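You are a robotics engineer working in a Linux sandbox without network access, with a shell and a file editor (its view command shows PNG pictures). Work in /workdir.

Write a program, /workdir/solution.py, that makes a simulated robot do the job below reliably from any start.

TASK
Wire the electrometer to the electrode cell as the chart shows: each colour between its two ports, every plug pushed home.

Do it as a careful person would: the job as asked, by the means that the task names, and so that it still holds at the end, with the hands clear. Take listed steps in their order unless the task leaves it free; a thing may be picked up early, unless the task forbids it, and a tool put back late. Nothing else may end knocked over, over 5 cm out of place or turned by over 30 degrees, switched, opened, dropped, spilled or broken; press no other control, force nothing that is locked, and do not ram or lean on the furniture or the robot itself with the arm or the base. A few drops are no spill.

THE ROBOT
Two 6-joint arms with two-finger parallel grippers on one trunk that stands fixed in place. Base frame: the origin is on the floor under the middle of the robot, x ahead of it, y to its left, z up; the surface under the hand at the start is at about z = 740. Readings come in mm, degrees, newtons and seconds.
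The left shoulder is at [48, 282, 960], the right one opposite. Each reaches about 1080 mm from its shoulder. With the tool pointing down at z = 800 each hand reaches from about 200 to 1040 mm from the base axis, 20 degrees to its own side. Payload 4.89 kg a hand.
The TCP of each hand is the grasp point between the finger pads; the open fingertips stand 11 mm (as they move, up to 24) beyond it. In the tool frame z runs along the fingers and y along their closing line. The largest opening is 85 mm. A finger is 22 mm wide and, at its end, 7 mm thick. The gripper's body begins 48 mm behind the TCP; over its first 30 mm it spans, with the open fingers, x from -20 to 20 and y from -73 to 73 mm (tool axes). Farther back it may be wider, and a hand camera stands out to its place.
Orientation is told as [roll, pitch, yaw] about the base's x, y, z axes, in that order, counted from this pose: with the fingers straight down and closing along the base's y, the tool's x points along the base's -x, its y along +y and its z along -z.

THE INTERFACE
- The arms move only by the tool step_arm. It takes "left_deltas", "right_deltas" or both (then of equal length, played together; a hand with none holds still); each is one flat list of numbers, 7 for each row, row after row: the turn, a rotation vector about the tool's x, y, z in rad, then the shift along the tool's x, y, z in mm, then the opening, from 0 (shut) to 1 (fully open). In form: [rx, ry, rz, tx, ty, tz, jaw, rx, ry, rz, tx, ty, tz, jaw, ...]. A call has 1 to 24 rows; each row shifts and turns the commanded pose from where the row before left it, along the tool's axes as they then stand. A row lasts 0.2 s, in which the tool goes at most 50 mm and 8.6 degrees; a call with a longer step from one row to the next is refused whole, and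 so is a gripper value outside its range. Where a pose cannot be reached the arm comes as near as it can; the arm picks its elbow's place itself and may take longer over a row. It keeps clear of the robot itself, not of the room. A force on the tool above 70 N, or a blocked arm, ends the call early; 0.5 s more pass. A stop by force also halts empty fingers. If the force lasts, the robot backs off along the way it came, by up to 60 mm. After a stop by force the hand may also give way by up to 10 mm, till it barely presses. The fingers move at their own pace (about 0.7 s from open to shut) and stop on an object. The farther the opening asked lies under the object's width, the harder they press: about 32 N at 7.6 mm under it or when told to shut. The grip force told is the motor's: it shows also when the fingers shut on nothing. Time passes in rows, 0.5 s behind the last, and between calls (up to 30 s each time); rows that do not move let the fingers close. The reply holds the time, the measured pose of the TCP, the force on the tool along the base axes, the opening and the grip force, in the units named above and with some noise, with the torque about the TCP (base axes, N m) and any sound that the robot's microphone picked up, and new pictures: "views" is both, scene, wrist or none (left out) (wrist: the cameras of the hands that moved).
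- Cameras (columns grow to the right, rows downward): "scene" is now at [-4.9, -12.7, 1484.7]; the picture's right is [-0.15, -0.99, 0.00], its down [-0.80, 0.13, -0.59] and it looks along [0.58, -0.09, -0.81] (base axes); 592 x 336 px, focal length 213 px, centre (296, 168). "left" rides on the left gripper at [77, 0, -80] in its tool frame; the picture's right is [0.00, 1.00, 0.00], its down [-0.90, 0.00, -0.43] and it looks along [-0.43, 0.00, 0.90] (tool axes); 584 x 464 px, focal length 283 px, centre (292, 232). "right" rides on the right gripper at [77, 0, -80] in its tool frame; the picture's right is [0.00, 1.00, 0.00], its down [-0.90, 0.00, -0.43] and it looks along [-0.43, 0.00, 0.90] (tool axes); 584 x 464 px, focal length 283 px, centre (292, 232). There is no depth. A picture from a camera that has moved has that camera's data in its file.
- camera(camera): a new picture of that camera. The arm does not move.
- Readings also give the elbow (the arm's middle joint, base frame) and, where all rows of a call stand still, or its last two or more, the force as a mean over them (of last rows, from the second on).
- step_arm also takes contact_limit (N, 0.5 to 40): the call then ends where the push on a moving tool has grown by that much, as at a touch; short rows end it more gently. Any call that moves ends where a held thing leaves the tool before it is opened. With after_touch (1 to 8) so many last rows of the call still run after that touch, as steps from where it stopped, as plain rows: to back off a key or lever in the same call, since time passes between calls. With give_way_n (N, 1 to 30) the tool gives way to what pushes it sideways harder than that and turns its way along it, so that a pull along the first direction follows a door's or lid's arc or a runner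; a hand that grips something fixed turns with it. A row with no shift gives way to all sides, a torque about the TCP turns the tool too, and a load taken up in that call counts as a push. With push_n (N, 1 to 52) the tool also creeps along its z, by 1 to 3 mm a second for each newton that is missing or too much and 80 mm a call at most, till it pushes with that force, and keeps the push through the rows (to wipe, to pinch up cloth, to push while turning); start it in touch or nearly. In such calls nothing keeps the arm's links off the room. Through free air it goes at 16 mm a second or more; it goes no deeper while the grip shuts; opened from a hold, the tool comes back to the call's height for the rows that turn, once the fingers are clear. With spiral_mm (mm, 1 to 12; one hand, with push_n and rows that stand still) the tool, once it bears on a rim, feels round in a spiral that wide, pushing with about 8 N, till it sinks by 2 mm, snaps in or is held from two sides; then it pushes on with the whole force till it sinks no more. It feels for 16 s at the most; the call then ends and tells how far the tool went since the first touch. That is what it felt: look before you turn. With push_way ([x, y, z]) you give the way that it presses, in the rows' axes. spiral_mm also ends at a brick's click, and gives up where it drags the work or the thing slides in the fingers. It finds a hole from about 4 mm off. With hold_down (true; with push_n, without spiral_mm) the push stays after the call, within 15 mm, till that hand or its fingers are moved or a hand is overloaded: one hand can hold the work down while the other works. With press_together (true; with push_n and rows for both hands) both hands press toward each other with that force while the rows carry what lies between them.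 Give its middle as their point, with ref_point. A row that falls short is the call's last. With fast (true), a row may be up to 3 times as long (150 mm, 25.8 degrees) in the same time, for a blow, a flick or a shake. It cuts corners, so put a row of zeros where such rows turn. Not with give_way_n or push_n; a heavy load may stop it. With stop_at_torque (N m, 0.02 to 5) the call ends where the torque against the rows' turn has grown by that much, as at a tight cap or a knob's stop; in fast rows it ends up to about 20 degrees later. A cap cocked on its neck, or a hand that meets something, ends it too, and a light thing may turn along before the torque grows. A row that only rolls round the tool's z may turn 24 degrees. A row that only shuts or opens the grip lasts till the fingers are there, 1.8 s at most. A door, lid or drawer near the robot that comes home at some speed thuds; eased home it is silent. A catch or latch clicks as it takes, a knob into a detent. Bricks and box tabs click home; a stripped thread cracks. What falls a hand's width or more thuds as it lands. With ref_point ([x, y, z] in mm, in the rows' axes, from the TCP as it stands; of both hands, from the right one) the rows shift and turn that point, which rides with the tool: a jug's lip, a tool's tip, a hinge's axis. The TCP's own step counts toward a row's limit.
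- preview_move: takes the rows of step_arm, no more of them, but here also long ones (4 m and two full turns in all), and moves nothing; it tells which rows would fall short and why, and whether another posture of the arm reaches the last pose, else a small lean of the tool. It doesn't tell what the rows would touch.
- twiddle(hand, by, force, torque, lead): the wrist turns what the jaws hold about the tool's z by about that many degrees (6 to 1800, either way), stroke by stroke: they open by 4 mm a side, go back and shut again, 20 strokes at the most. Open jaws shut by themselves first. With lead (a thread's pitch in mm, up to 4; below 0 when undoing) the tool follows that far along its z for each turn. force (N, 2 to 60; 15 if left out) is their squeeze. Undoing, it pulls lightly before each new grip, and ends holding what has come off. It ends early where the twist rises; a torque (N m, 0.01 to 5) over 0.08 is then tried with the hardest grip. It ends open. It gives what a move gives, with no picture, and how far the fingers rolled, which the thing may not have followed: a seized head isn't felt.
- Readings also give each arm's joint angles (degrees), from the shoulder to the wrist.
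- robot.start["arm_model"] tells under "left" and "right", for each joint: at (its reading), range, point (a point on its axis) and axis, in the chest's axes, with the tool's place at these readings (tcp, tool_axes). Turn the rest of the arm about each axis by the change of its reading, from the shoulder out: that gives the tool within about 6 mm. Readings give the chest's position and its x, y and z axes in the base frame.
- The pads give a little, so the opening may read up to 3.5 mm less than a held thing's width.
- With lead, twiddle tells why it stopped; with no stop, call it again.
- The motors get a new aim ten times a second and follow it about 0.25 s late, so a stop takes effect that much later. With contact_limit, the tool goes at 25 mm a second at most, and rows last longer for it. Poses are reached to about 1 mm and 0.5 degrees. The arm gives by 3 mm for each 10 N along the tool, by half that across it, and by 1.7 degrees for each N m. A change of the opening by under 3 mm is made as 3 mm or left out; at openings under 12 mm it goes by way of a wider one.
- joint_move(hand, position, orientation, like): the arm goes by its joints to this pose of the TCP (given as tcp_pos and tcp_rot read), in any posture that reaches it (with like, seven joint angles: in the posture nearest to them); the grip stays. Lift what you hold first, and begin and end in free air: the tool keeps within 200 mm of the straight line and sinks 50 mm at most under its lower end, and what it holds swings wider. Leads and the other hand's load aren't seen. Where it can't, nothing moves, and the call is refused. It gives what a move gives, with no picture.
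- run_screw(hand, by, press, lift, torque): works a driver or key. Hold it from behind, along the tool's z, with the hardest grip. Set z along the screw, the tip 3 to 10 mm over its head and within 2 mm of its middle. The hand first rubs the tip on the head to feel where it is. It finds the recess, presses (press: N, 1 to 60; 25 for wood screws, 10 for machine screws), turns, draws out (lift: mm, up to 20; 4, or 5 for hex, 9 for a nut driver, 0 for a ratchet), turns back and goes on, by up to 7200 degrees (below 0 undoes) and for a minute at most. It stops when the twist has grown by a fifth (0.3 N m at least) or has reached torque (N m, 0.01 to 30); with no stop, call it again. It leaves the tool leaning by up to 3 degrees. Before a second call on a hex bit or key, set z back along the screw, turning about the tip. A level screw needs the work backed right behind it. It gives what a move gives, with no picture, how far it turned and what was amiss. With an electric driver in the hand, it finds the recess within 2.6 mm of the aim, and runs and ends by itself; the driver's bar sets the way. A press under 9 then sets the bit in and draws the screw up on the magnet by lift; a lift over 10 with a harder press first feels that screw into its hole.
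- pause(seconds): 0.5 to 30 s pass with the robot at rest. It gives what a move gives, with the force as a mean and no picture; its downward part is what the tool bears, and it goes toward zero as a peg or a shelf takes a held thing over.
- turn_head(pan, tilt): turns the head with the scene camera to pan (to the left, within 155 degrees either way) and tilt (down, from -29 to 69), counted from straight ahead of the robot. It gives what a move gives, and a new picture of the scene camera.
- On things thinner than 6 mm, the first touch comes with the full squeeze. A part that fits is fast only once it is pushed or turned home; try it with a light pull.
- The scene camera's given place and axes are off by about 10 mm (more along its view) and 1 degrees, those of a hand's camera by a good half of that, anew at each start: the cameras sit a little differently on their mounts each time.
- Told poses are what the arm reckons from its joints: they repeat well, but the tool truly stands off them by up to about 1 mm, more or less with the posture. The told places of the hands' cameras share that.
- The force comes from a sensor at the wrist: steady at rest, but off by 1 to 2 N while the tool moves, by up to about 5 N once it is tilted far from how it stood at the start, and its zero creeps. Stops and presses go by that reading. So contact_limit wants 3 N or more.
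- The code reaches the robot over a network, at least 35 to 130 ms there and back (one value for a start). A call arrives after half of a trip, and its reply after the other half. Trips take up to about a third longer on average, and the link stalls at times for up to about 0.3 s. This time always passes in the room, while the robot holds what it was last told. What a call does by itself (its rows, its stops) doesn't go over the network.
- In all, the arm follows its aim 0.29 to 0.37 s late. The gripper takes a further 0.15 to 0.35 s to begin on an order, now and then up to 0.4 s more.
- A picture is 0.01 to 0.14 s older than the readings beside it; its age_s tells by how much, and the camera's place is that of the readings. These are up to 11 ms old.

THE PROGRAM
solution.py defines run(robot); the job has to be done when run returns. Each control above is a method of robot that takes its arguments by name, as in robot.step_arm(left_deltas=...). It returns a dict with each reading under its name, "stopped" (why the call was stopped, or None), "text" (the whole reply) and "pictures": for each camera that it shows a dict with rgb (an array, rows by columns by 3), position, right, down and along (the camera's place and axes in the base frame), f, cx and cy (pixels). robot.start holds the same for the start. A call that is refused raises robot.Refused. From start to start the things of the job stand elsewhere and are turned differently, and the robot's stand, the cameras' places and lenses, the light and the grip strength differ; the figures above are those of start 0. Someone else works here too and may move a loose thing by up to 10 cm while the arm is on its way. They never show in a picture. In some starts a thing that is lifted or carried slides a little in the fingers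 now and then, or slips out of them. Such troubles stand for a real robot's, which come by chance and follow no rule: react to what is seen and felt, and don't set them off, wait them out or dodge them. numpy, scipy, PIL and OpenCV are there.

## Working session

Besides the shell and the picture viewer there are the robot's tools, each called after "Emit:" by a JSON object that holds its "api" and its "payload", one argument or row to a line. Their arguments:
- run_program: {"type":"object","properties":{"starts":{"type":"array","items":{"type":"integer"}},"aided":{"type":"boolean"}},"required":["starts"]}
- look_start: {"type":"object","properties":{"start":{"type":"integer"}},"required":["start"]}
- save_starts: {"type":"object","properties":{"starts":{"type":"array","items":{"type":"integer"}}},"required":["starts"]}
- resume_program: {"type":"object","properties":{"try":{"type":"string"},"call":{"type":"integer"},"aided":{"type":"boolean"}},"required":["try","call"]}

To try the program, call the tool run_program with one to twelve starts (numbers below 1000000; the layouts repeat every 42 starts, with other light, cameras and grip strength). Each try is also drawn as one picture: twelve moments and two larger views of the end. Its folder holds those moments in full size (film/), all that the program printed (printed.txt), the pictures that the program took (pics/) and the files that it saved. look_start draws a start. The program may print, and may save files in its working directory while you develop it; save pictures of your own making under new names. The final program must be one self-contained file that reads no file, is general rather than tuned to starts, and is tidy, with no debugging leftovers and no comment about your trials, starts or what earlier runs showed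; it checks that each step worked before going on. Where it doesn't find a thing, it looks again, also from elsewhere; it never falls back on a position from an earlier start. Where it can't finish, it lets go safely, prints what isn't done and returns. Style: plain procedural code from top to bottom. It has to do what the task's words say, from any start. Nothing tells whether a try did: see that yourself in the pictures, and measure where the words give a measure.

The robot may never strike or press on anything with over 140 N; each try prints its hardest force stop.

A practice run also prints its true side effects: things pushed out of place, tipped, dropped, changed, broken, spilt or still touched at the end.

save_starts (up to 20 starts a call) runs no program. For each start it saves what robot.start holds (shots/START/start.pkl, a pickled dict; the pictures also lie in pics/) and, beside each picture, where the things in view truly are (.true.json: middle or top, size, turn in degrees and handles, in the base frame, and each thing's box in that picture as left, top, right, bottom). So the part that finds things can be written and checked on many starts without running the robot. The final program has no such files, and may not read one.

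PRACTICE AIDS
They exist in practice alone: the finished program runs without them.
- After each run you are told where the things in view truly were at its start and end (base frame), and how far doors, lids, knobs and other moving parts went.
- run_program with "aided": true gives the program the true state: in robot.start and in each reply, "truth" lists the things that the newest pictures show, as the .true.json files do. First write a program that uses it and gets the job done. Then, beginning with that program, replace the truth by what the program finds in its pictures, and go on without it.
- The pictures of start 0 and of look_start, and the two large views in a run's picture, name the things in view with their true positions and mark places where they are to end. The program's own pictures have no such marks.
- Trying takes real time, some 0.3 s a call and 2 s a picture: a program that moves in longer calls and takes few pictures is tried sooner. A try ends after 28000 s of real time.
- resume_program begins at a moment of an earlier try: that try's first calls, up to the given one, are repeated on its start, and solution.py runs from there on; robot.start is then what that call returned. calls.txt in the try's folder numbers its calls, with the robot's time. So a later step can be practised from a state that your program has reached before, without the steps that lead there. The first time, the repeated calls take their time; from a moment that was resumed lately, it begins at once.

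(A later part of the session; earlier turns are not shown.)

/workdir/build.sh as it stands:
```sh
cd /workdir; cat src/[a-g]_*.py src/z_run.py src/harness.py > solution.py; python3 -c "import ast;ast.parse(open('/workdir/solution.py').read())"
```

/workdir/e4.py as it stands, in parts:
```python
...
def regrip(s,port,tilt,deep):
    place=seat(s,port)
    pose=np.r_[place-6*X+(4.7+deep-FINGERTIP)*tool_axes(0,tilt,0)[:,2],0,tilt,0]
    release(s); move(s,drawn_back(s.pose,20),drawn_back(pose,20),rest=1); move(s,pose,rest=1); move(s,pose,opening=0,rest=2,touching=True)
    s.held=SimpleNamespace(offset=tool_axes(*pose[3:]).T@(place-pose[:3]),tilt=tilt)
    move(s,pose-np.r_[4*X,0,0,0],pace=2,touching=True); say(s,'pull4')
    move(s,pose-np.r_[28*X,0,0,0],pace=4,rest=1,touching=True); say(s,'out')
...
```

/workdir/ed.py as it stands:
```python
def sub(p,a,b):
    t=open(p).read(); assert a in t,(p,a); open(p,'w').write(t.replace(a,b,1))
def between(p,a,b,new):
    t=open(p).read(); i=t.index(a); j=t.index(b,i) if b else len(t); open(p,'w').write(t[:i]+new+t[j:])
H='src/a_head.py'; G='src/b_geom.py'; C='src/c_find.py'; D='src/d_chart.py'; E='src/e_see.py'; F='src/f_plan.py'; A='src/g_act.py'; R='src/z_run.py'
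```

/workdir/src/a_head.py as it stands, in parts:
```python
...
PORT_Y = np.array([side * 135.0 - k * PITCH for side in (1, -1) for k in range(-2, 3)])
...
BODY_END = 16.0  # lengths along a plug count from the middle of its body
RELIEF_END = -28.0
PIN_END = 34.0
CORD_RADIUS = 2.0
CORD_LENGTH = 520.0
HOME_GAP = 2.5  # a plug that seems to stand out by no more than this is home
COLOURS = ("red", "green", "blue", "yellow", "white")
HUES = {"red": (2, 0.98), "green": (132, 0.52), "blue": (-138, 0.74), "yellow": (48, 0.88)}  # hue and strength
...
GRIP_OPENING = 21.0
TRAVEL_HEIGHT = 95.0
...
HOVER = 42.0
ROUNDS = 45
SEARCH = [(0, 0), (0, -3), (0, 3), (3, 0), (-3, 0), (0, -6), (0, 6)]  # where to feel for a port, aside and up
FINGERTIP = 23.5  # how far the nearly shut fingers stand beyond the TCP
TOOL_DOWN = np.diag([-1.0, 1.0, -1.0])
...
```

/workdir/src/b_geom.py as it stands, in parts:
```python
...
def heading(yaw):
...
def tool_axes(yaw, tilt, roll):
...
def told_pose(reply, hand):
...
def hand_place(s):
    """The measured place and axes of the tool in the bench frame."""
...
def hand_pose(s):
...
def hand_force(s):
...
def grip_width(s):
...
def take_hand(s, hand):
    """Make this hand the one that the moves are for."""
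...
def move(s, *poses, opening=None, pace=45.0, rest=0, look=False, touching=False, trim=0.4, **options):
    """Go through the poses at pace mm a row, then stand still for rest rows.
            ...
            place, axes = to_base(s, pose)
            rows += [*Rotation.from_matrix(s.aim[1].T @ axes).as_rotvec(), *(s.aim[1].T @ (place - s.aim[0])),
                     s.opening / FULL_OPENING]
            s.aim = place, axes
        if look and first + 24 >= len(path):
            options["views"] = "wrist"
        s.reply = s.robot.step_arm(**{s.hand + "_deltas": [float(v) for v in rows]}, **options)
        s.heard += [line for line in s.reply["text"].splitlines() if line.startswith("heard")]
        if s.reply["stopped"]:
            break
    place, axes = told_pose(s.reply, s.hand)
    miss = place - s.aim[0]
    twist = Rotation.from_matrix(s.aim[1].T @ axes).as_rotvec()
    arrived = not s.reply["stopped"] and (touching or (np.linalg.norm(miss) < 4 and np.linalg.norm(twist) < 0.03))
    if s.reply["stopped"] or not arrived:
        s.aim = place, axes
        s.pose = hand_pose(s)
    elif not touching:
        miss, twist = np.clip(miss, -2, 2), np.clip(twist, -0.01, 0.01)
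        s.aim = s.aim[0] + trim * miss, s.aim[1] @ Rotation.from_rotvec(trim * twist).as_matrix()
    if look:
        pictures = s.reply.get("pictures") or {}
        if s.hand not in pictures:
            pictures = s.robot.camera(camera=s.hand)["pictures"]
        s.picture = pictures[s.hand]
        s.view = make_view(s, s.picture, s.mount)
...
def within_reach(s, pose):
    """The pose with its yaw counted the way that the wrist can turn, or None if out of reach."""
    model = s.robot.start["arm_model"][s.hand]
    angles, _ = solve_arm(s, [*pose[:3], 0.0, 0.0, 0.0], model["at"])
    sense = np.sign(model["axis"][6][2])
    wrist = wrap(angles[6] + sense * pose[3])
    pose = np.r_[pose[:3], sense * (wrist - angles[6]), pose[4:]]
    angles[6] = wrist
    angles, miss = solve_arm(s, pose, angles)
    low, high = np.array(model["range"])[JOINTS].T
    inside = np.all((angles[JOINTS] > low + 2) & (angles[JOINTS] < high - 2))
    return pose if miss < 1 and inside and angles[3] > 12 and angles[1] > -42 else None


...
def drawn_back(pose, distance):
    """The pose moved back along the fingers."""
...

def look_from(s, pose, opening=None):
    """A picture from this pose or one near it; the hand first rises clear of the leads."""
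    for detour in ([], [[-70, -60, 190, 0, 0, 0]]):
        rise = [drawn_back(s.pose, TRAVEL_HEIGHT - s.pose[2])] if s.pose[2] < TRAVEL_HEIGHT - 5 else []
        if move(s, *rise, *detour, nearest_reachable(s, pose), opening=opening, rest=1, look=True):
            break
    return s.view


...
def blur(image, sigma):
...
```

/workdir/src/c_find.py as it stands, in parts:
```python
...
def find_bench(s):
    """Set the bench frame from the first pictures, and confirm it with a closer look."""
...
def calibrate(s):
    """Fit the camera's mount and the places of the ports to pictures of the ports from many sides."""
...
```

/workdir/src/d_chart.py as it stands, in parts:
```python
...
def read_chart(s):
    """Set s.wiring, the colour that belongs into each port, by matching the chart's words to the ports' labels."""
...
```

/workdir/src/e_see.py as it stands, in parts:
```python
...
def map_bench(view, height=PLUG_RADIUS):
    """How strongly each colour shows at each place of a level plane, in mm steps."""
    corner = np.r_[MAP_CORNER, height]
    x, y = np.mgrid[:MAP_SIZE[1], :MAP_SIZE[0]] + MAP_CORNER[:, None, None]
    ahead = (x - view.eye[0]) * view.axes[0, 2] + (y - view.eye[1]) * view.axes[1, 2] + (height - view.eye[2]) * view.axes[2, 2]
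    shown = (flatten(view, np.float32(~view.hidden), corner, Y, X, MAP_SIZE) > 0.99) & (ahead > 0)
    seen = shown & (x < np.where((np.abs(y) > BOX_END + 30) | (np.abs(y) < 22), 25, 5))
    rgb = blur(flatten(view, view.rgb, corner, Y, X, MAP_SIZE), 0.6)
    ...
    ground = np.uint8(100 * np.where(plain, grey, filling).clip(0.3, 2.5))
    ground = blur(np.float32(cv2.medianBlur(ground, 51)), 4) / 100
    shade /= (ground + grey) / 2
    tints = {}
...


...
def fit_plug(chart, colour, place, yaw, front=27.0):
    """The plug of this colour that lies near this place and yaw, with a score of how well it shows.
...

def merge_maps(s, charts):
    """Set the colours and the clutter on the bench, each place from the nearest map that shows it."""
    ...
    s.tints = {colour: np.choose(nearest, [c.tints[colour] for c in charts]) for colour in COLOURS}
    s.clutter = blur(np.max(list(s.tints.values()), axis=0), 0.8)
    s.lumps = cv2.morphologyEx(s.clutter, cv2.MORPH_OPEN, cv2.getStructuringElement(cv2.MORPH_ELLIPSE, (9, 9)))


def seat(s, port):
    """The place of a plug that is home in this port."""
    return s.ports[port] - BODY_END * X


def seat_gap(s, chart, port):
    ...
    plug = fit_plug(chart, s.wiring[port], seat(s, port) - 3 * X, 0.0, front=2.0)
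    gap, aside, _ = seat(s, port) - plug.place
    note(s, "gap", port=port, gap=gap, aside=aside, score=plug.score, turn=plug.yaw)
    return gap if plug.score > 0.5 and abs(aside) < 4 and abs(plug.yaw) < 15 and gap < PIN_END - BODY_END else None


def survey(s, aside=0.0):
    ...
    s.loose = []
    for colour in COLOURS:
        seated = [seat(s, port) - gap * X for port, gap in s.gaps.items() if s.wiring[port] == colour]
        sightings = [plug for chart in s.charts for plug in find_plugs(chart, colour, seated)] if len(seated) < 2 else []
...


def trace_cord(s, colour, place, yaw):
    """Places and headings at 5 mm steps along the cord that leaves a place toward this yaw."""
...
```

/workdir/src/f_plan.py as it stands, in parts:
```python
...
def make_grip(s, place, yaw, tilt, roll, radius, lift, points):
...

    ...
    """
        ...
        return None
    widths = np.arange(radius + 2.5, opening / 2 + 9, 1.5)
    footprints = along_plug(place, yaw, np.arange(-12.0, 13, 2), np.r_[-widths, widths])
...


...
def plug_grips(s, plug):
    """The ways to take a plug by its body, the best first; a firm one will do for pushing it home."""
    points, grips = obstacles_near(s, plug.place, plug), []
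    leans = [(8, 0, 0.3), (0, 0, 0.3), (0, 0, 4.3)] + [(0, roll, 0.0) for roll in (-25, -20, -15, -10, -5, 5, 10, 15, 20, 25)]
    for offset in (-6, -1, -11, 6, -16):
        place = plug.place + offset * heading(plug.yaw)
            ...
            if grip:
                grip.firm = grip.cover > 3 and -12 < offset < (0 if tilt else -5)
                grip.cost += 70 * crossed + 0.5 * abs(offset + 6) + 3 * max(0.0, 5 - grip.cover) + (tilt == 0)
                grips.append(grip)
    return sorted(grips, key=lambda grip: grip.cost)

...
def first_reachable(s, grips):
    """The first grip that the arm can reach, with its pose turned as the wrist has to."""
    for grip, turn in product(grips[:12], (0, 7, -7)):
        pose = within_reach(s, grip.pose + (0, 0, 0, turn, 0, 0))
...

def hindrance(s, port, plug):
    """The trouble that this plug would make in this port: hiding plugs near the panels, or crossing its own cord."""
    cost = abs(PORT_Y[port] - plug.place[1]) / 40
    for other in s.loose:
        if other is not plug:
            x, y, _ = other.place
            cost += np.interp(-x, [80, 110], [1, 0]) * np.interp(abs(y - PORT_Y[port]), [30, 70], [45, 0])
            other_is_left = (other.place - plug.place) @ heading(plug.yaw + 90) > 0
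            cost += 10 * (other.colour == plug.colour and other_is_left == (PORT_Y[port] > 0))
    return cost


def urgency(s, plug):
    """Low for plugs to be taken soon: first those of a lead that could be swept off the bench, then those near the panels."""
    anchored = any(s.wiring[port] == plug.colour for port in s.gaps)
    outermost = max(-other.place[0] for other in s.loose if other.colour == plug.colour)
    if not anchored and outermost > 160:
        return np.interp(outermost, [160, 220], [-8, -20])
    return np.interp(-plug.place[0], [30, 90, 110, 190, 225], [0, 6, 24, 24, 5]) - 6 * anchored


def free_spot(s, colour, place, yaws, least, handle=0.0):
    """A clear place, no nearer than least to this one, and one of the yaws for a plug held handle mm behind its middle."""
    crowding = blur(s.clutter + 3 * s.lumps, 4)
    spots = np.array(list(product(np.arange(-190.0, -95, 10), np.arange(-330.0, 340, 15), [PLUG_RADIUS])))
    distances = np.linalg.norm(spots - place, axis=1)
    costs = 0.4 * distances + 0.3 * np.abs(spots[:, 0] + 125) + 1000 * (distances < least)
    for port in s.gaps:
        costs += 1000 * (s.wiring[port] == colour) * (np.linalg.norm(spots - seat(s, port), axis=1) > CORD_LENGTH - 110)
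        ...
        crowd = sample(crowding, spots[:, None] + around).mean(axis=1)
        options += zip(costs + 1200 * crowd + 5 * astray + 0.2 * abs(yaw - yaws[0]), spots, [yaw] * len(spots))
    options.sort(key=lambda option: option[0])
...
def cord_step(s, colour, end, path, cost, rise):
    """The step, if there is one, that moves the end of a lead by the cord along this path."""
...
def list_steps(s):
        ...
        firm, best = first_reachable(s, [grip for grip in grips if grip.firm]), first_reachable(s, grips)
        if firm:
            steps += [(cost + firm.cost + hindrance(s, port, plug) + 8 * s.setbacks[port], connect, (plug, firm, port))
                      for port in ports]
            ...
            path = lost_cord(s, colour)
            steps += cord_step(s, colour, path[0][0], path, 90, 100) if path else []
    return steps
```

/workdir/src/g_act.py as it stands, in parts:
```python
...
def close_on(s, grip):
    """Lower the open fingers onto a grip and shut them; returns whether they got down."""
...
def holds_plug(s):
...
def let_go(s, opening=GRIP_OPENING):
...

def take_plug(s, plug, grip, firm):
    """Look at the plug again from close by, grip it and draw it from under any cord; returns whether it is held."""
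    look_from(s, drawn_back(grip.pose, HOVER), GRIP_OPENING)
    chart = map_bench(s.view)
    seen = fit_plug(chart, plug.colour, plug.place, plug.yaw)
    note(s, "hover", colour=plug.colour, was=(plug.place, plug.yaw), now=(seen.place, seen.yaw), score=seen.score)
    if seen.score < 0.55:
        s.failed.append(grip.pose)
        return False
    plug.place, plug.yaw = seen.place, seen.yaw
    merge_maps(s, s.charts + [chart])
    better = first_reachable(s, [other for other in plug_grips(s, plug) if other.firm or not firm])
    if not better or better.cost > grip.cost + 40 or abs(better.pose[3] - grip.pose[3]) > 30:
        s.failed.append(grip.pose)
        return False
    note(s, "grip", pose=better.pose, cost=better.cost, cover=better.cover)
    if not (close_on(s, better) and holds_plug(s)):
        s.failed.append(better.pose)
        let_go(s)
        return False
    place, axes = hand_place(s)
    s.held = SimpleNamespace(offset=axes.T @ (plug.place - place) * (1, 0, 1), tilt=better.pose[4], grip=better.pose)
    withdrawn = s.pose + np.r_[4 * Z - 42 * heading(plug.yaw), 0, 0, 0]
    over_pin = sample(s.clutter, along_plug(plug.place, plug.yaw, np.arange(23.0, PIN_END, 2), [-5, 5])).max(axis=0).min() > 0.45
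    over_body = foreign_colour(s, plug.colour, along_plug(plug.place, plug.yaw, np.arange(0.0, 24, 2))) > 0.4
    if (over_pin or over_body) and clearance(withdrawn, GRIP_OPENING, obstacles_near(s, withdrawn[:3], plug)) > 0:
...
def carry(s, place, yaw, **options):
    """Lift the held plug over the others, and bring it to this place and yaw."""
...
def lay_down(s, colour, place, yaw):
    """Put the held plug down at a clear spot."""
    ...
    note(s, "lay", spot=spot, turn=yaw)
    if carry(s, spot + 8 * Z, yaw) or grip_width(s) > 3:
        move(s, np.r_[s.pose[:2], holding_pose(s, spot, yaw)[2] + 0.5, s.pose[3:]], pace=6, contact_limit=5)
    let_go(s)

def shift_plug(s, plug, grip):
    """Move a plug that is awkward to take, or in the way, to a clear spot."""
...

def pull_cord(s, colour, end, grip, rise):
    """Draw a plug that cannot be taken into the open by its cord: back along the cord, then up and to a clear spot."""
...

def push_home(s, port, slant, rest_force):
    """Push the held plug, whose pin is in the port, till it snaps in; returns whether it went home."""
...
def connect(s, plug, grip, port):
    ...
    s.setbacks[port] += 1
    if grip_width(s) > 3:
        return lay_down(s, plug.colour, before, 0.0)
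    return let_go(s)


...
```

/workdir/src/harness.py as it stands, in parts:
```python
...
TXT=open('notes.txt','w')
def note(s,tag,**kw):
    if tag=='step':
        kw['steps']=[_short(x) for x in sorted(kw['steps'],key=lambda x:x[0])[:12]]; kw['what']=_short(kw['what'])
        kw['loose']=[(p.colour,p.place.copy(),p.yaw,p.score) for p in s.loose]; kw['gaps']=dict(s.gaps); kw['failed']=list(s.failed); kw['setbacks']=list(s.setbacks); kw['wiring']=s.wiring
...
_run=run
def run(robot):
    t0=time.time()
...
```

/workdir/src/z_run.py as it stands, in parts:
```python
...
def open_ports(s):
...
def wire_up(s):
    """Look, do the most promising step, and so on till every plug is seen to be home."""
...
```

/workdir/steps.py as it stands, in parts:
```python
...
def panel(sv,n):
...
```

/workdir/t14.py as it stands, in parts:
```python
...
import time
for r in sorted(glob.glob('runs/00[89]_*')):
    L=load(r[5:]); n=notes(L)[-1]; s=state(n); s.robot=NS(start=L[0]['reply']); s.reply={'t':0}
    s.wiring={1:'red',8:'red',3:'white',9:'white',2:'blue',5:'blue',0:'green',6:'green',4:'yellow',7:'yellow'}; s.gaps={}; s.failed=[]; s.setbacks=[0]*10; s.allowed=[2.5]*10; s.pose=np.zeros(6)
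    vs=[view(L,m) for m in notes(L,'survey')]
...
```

```bash
cd /workdir && cp -r src v/src_011 && python3 - <<'EOF'
from ed import *
# constants
sub(H,'HOME_GAP = 2.5  # a plug that seems to stand out by no more than this is home','HOME_GAP = 2.0  # a plug that has snapped in and seems to stand out by no more than this is home')
sub(H,'PIN_END = 34.0\n','PIN_END = 34.0\nPIN_LENGTH = PIN_END - BODY_END\n')
sub(H,'ROUNDS = 45','ROUNDS = 80')
between(H,'SEARCH =','FINGERTIP','SEARCH = [(0, 0), (0, 4.5), (0, -4.5), (0, 9), (0, -9), (4, 0), (-4, 0)]  # where to feel for a port, aside and up\n')
# motion
between(G,'        if s.reply["stopped"]:\n            break','    elif not touching:','''        cut_short = s.reply["stopped"] or "out of reach" in s.reply["text"]
        if cut_short:
            break
    place, axes = told_pose(s.reply, s.hand)
    miss = place - s.aim[0]
    twist = Rotation.from_matrix(s.aim[1].T @ axes).as_rotvec()
    arrived = not cut_short and (touching or (np.linalg.norm(miss) < 4 and np.linalg.norm(twist) < 0.03))
    if not arrived:
        s.aim = place, axes
        s.pose = hand_pose(s)
''')
sub(G,'angles[3] > 12 and angles[1] > -42','12 < angles[3] < 158 and angles[1] > -42')
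# seeing
sub(E,'ground = blur(np.float32(cv2.medianBlur(ground, 51)), 4) / 100','ground = blur(np.float32(cv2.dilate(cv2.medianBlur(ground, 51), np.ones((11, 11)))), 4) / 100')
between(E,'    s.clutter = blur(','\n\ndef seat(','''    sheen = broad_parts(s.tints["white"])
    s.tints["white"] -= sheen * (sheen < 0.85)
    s.clutter = blur(np.max(list(s.tints.values()), axis=0), 0.8)
    s.lumps = broad_parts(s.clutter)
''')
sub(E,'def merge_maps(s, charts):','''def broad_parts(tint):
    """What is left of a tint without the things as thin as a cord."""
    return cv2.morphologyEx(tint, cv2.MORPH_OPEN, cv2.getStructuringElement(cv2.MORPH_ELLIPSE, (9, 9)))


def merge_maps(s, charts):''')
sub(E,'''    gap, aside, _ = seat(s, port) - plug.place
''','''    gap, aside, _ = seat(s, port) + GAP_BIAS * X - plug.place
''')
sub(E,'abs(plug.yaw) < 15 and gap < PIN_END - BODY_END else None','abs(plug.yaw) < 15 and gap < PIN_LENGTH - 3 else None')
sub(H,'COLOURS = (','GAP_BIAS = 1.5  # how much deeper than it is a plug in a port seems from above\nCOLOURS = (')
# planning
sub(F,'opening / 2 + 9, 1.5)','opening / 2 + 8, 1.5)')
sub(F,'''    leans = [(8, 0, 0.3), (0, 0, 0.3), (0, 0, 4.3)] + [(0, roll, 0.0) for roll in (-25, -20, -15, -10, -5, 5, 10, 15, 20, 25)]
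''','''    leans = [(8, 0, 0.3), (0, 0, 0.3), (0, 0, 4.3), (-12, 0, 0.0), (-22, 0, 0.0), (20, 0, 0.0)]
    leans += [(0, side * roll, 0.0) for roll in range(5, 30, 5) for side in (1, -1)]
''')
sub(F,'grip.firm = grip.cover > 3 and -12 < offset < (0 if tilt else -5)','grip.firm = grip.cover > 3 and tilt >= 0 and -12 < offset < (0 if tilt else -5)')
sub(F,'+ (tilt == 0)\n','+ abs(tilt - 8) / 8\n')
sub(F,'product(grips[:12], (0, 7, -7))','product(grips[:40], (0, 7, -7))')
between(F,'def hindrance(','def free_spot(','''def hindrance(s, port, plug):
    """The trouble that this plug would make in this port: hiding plugs near the panels, or crossing its own cord."""
    cost = abs(PORT_Y[port] - plug.place[1]) / 40
    for other in s.loose:
        if other is not plug:
            x, y, _ = other.place
            cost += np.interp(-x, [80, 110], [1, 0]) * np.interp(abs(y - PORT_Y[port]), [30, 70], [45, 0])
            other_is_left = (other.place - plug.place) @ heading(plug.yaw + 90) > 0
            cost += 10 * (other.colour == plug.colour and other_is_left == (PORT_Y[port] > 0))
    return cost


def urgency(s, plug):
    """Low for plugs to be taken soon: first those that could be swept off the bench, then those near the panels."""
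    anchored = any(s.wiring[port] == plug.colour for port in s.gaps)
    outermost = max(-other.place[0] for other in s.loose if other.colour == plug.colour)
    if not anchored and outermost > 160:
        return np.interp(outermost, [160, 220], [-12, -22])
    return np.interp(-plug.place[0], [30, 90, 110, 160, 200], [0, 6, 24, 24, 0]) - 8 * anchored


def jostling(s, plug, goal):
    """The trouble of taking this plug forward, which makes its stiff cord drive the other plug against the panel."""
    return 25 * any(other.colour == plug.colour and other.place[0] > max(plug.place[0], -75) for other in s.loose
                    if (goal - plug.place) @ heading(other.yaw) > 0)


''')
sub(F,'costs + 1200 * crowd','costs + 900 * crowd')
between(F,'        if firm:\n','    for colour in COLOURS:\n        if sum','''        for port in ports if firm else []:
            trouble = hindrance(s, port, plug) + jostling(s, plug, s.ports[port]) + 8 * s.setbacks[port]
            steps.append((cost + firm.cost + trouble, move_plug, (plug, firm, port)))
        cost = max(cost, 0) + jostling(s, plug, plug.place + heading(plug.yaw))
        if best and (plug.place[0] > -95 or not firm or firm.cost > best.cost + 15):
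            steps.append((cost + best.cost + 20, move_plug, (plug, best, None)))
        if not best or best.cost > 15:
            path = trace_cord(s, plug.colour, plug.place + RELIEF_END * heading(plug.yaw), plug.yaw + 180)
            steps += cord_step(s, plug.colour, plug.place, path, cost + 35, 35)
''')
sub(F,'steps += cord_step(s, colour, path[0][0], path, 90, 100)','steps += cord_step(s, colour, path[0][0], path, 70, 100)')
# acting
between(A,'def take_plug(','    withdrawn =','''def take_plug(s, plug, grip, firm):
    """Look at the plug again from close by, grip it, firmly if asked and possible, and draw it from under any cord.

    Returns whether it is held.
    """
    look_from(s, drawn_back(grip.pose, HOVER), GRIP_OPENING)
    chart = map_bench(s.view)
    seen = fit_plug(chart, plug.colour, plug.place, plug.yaw)
    note(s, "hover", colour=plug.colour, was=(plug.place, plug.yaw), now=(seen.place, seen.yaw), score=seen.score)
    better = None
    if seen.score > 0.55:
        plug.place, plug.yaw = seen.place, seen.yaw
        merge_maps(s, s.charts + [chart])
        better = first_reachable(s, sorted(plug_grips(s, plug), key=lambda other: other.cost - 25 * (firm and other.firm)))
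    first_try = all(np.linalg.norm(grip.pose[:3] - failed[:3]) > 20 for failed in s.failed)
    if not better or (first_try and better.cost > grip.cost + 40) or abs(better.pose[3] - grip.pose[3]) > 30:
        s.failed.append(grip.pose)
        return False
    note(s, "grip", pose=better.pose, cost=better.cost, cover=better.cover)
    s.failed.append(better.pose)
    if not (close_on(s, better) and holds_plug(s)):
        return False
    place, axes = hand_place(s)
    s.held = SimpleNamespace(offset=axes.T @ (plug.place - place) * (1, 0, 1), tilt=better.pose[4], firm=better.firm)
''')
between(A,'def shift_plug(','def pull_cord(','')
between(A,'def push_home(',None,'''def resistance(s, *poses):
    """Go through the poses with the held plug; returns the force with which the port or the panel pushes back."""
    move(s, *poses, pace=7, rest=1, touching=True)
    note(s, "press", force=hand_force(s) - s.rest_force, pose=s.pose)
    return (s.rest_force - hand_force(s))[0]


def rocked(pose, pivot, turn):
    """The pose tilted about a point."""
    return np.r_[pivot + tool_axes(0, turn, 0) @ TOOL_DOWN @ (pose[:3] - pivot), pose[3], pose[4] + turn, pose[5]]


def enter_port(s, port):
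    """Feel for the port with the pin of the held plug, and rock the plug till the pin slides half way in.

    Returns whether it did.
    """
    start, slack = s.pose, 1.5 * min(s.setbacks[port], 3)
    for aside, up in SEARCH:
        lined_up = start + (0, aside, up, 0, 0, 0)
        if resistance(s, np.r_[start[0], s.pose[1:]], lined_up, ahead(lined_up, STANDOFF + 6)) < 10:
            break
    else:
        return False
    half_way = ahead(lined_up, STANDOFF + PIN_LENGTH / 2 + 0.5)
    if resistance(s, half_way) < 9.5 + slack:
        return True
    nose_up, nose_down = np.arange(4, 31 - start[4], 4), -np.arange(4, 13 + start[4], 4)[:4]
    for turn in np.r_[nose_down, nose_up] if up < 0 else np.r_[nose_up, nose_down]:
        if resistance(s, rocked(half_way, s.ports[port] + 5 * X, turn)) < 5.5 + slack:
            return True
    return False


def push_home(s, port, distance):
    """Push the held plug, whose pin is in the port, about so far till it snaps in; returns whether it was resisted."""
    start = s.pose
    for beyond in (4, 7, 10):
        went = move(s, ahead(start, distance + beyond), pace=5, touching=True, contact_limit=30)
        force = (s.rest_force - hand_force(s))[0]
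        note(s, "push", gap=start[0] + distance - hand_place(s)[0][0], force=hand_force(s) - s.rest_force, heard=list(s.heard))
        if any("snap" in sound for sound in s.heard):
            s.allowed[port] = HOME_GAP
            break
        if not went or force > 19:
            break
    return force > 15


def release(s):
    """Stop pushing and open the fingers."""
    move(s, np.r_[hand_place(s)[0] - 0.5 * X, s.pose[3:]], opening=GRIP_OPENING, rest=3, touching=True)


def connect(s, port):
    """Bring the held plug to its port and push it in; returns whether it is in."""
    before = seat(s, port) - (PIN_LENGTH + STANDOFF) * X
    if not carry(s, before, 0, rest=2, trim=0.9):
        return False
    note(s, "inhand", held=s.held.__dict__, port=port, colour=s.wiring[port])
    outside, s.rest_force, s.heard = s.pose, hand_force(s), []
    if not (enter_port(s, port) and holds_plug(s)):
        move(s, ahead(s.pose, -PIN_LENGTH), ahead(outside, -15), pace=10)
        return False
    s.gaps[port], s.allowed[port] = 0.0, -np.inf
    push_home(s, port, PIN_LENGTH / 2 - 0.5)
    release(s)
    return True


def move_plug(s, plug, grip, port):
    """Take a plug to its port; without a port or a firm grip, or if it will not go in, take it to a clear spot."""
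    if not take_plug(s, plug, grip, firm=port is not None):
        if s.opening == 0:
            let_go(s)
    elif port is None or not s.held.firm:
        lay_down(s, plug.colour, plug.place, plug.yaw)
    elif not connect(s, port):
        s.setbacks[port] += 1
        lay_down(s, plug.colour, seat(s, port) - 40 * X, 0.0)


def push_again(s, port):
    """Take hold of a plug that stands out of its port or has not snapped in, and push it home."""
    s.setbacks[port] += 1
    gap = s.gaps[port]
    pose = np.r_[seat(s, port) - (gap + 6) * X + (5 - FINGERTIP) * tool_axes(0, 8, 0)[:, 2], 0, 8, 0]
    look_from(s, drawn_back(pose, HOVER), GRIP_OPENING)
    s.rest_force, s.heard = hand_force(s), []
    if close_on(s, SimpleNamespace(pose=pose, opening=GRIP_OPENING)):
        if grip_width(s) < 3:
            del s.gaps[port]
        elif holds_plug(s) and push_home(s, port, gap) and not s.heard and gap < HOME_GAP + 0.5 * s.setbacks[port]:
            s.allowed[port] = gap + 1
    release(s)


''')
sub(A,'''    if carry(s, spot + 8 * Z, yaw) or grip_width(s) > 3:
''','''    if grip_width(s) > 3:
        carry(s, spot + 8 * Z, yaw)
    if grip_width(s) > 3:
''')
sub(G,'def look_from(','''def ahead(pose, distance):
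    """The pose moved toward the panels."""
    return np.r_[pose[0] + distance, pose[1:]]


def look_from(''')
sub(H,'ROUNDS =','STANDOFF = 8.0  # from the tip of a carried plug to its port\nROUNDS =')
between(R,'def run(robot):',None,'''def hands_off(s):
    """Put down what the hand still holds, and raise it clear of the leads."""
    take_hand(s, s.hand)
    if 1.5 < grip_width(s) < 16 and s.pose[0] < -PIN_END - 8:
        move(s, np.r_[s.pose[:2], FINGERTIP, s.pose[3:]], opening=0, pace=6, contact_limit=5)
    let_go(s)
    move(s, drawn_back(s.pose, max(0.0, 2 * TRAVEL_HEIGHT - s.pose[2])))


def run(robot):
    s = SimpleNamespace(robot=robot, reply=robot.start, hand=None, mount=np.zeros(6), heard=[], wiring={}, gaps={},
                        loose=[], failed=[], setbacks=[0] * len(PORT_Y), allowed=[-np.inf] * len(PORT_Y))
    try:
        find_bench(s)
        calibrate(s)
        note(s, "cal")
        read_chart(s)
        wire_up(s)
    except (Stuck, robot.Refused) as trouble:
        left = [f"the {s.wiring[port]} plug for port {port + 1} from the left" for port in sorted(open_ports(s))]
        print(f"Not done, because {trouble}. Not home: {', '.join(left) or 'all plugs'}.")
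        if s.hand:
            hands_off(s)
    else:
        print("All ten plugs are home.")


''')
sub('src/harness.py',"def note(s,tag,**kw):\n","def note(s,tag,**kw):\n    if tag=='inhand': s.robot.camera(camera=s.hand)\n")
EOF
sh build.sh; sed -i "s/s.allowed=\[2.5\]\*10/s.allowed=[2.0]*10/; s/'runs\/00\[89\]_\*'/'runs\/00[89]_*'/; s/st\[:3\]/st[:7]/" t14.py; python3 t14.py; python3 t21.py 011_start20:14,125,57,29 011_start27:188,243,341,42 011_start25:84,67
```

```text
runs/008_start27 6 1.4 2.6
     (-4.66 move_plug (green@[-208, 30]/71 grip(c11 t0 r15 l0) 0))
     (-1.53 move_plug (green@[-173, 18]/71 grip(c3 t0 r10 l0) 0))
     (18.76 move_plug (white@[-72, -74]/97 grip(c1 t8 r0 l0) 9))
     (36.54 move_plug (white@[-36, -69]/97 grip(c16 t0 r-15 l0) None))
     (49.33 pull_cord (yellow [-38.9, 58.7, 6.5] grip(c13 t0 r8 l-0) 35))
     (49.46 move_plug (yellow@[-75, 56]/-85 grip(c1 t8 r0 l0) 7))
     (50.08 move_plug (white@[-72, -74]/97 grip(c1 t8 r0 l0) None))
runs/008_start7 10 2.1 0.6
     (-16.59 move_plug (red@[-168, 128]/-111 grip(c1 t0 r-5 l0) 1))
     (-9.85 move_plug (red@[-201, 141]/-111 grip(c1 t0 r5 l0) 8))
     (-9.25 move_plug (green@[-194, -79]/95 grip(c1 t0 r-5 l0) 0))
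     (-6.92 move_plug (red@[-201, 141]/-111 grip(c1 t0 r5 l0) 1))
     (-0.18 move_plug (red@[-168, 128]/-111 grip(c1 t0 r-5 l0) 8))
     (0.67 move_plug (green@[-159, -75]/95 grip(c1 t0 r5 l0) 0))
     (15.79 move_plug (white@[-40, -63]/81 grip(c11 t0 r-15 l0) 9))
runs/008_start8 10 2.6 0.3
     (-14.96 move_plug (red@[-162, 71]/-97 grip(c1 t8 r0 l0) 1))
     (-11.24 move_plug (red@[-199, 78]/-102 grip(c1 t8 r0 l0) 8))
     (-10.33 move_plug (green@[-203, -91]/85 grip(c1 t8 r0 l0) 0))
     (-5.13 move_plug (red@[-199, 78]/-102 grip(c1 t8 r0 l0) 1))
     (-1.41 move_plug (red@[-162, 71]/-97 grip(c1 t8 r0 l0) 8))
     (-0.25 move_plug (green@[-167, -94]/85 grip(c1 t8 r0 l0) 0))
     (10.79 move_plug (white@[-53, -99]/95 grip(c5 t0 r-10 l0) 9))
runs/009_start13 10 1.5 0.5
     (-9.51 move_plug (red@[-199, 139]/-84 grip(c1 t0 r5 l0) 8))
     (-8.56 move_plug (green@[-190, -82]/125 grip(c1 t8 r0 l0) 0))
     (-6.44 move_plug (red@[-199, 139]/-84 grip(c1 t0 r5 l0) 1))
     (0.94 move_plug (green@[-158, -62]/120 grip(c1 t8 r0 l0) 0))
     (23.55 move_plug (white@[-85, -100]/90 grip(c5 t0 r-10 l0) 9))
     (29.40 move_plug (red@[-163, 142]/-84 grip(c9 t0 r0 l4) None))
     (30.40 move_plug (blue@[-139, 351]/89 grip(c1 t0 r-5 l0) 2))
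runs/009_start14 10 1.9 0.8
     (-9.38 move_plug (green@[-192, -61]/92 grip(c1 t8 r0 l0) 0))
     (0.57 move_plug (green@[-155, -60]/92 grip(c1 t8 r0 l0) 0))
     (4.01 move_plug (red@[-210, 148]/-83 grip(c1 t8 r0 l0) 8))
     (8.36 move_plug (white@[-48, -122]/61 grip(c4 t0 r-10 l0) 9))
     (14.12 move_plug (red@[-175, 152]/-83 grip(c1 t8 r0 l0) 8))
     (19.12 move_plug (white@[-83, -104]/70 grip(c1 t8 r0 l0) 9))
     (25.87 move_plug (white@[-48, -122]/61 grip(c4 t0 r-10 l0) None))
runs/009_start20 10 1.3 0.4
     (-11.59 move_plug (red@[-213, 56]/-77 grip(c3 t8 r0 l0) 8))
     (-7.48 move_plug (green@[-180, -54]/79 grip(c1 t8 r0 l0) 0))
     (-4.41 move_plug (red@[-213, 56]/-77 grip(c3 t8 r0 l0) 1))
     (2.69 move_plug (green@[-144, -60]/79 grip(c1 t8 r0 l0) 0))
     (8.15 move_plug (white@[-69, -83]/88 grip(c1 t8 r0 l0) 9))
     (19.08 move_plug (white@[-69, -83]/88 grip(c1 t8 r0 l0) 3))
     (24.71 move_plug (white@[-69, -83]/88 grip(c1 t8 r0 l0) None))
runs/009_start23 10 1.7 0.5
     (-13.03 move_plug (red@[-208, 68]/-120 grip(c1 t8 r0 l0) 8))
     (-8.36 move_plug (green@[-215, -85]/77 grip(c5 t8 r0 l0) 0))
     (-6.42 move_plug (red@[-208, 68]/-120 grip(c1 t8 r0 l0) 1))
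     (-2.42 move_plug (green@[-180, -94]/76 grip(c1 t8 r0 l0) 0))
     (19.03 move_plug (white@[-65, -33]/64 grip(c1 t8 r0 l0) 9))
     (20.49 move_plug (white@[-32, -48]/64 grip(c16 t0 r-15 l0) 9))
     (21.32 move_plug (green@[-180, -94]/76 grip(c1 t8 r0 l0) 6))
runs/009_start25 10 1.4 0.6
     (-15.42 move_plug (red@[-169, 54]/-88 grip(c1 t8 r0 l0) 1))
     (-12.75 move_plug (red@[-205, 53]/-88 grip(c1 t8 r0 l0) 8))
     (-6.76 move_plug (green@[-172, -33]/73 grip(c1 t8 r0 l0) 0))
     (-5.39 move_plug (red@[-205, 53]/-88 grip(c1 t8 r0 l0) 1))
     (-2.71 move_plug (red@[-169, 54]/-88 grip(c1 t8 r0 l0) 8))
     (3.50 move_plug (green@[-137, -43]/73 grip(c1 t8 r0 l0) 0))
     (17.86 move_plug (white@[-66, -90]/105 grip(c1 t0 r-5 l0) 9))
runs/009_start3 10 1.6 0.4
     (-10.82 move_plug (red@[-201, 103]/-82 grip(c1 t0 r5 l0) 8))
     (-5.97 move_plug (red@[-201, 103]/-82 grip(c1 t0 r5 l0) 1))
     (14.58 move_plug (white@[-41, -94]/66 grip(c10 t0 r-10 l0) 9))
     (21.18 move_plug (white@[-73, -81]/70 grip(c3 t0 r-10 l0) 9))
     (29.40 move_plug (red@[-166, 108]/-82 grip(c9 t0 r0 l4) None))
     (31.40 move_plug (white@[-41, -94]/66 grip(c10 t0 r-10 l0) None))
     (36.03 move_plug (green@[-160, -88]/75 grip(c4 t0 r-10 l0) 0))
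runs/009_start9 10 1.9 0.7
     (-8.62 move_plug (red@[-197, 163]/-109 grip(c1 t0 r5 l0) 8))
     (-5.98 move_plug (red@[-163, 151]/-109 grip(c4 t8 r0 l0) 1))
     (0.68 move_plug (red@[-197, 163]/-109 grip(c1 t0 r5 l0) 1))
     (4.15 move_plug (red@[-163, 151]/-109 grip(c4 t8 r0 l0) 8))
     (9.52 move_plug (green@[-174, -103]/96 grip(c1 t0 r-5 l0) 0))
     (15.15 move_plug (white@[-45, -83]/101 grip(c10 t0 r-10 l0) 9))
     (19.31 move_plug (white@[-80, -90]/101 grip(c1 t8 r0 l0) 9))
(array([-100. , -165. ,    6.5]), 90) 0.03537130355834961
```

```bash
cd /workdir && grep -n "note(s, \"inhand\"" solution.py | head -2
```

```text
1114:    note(s, "inhand", held=s.held.__dict__, port=port, colour=s.wiring[port])
```

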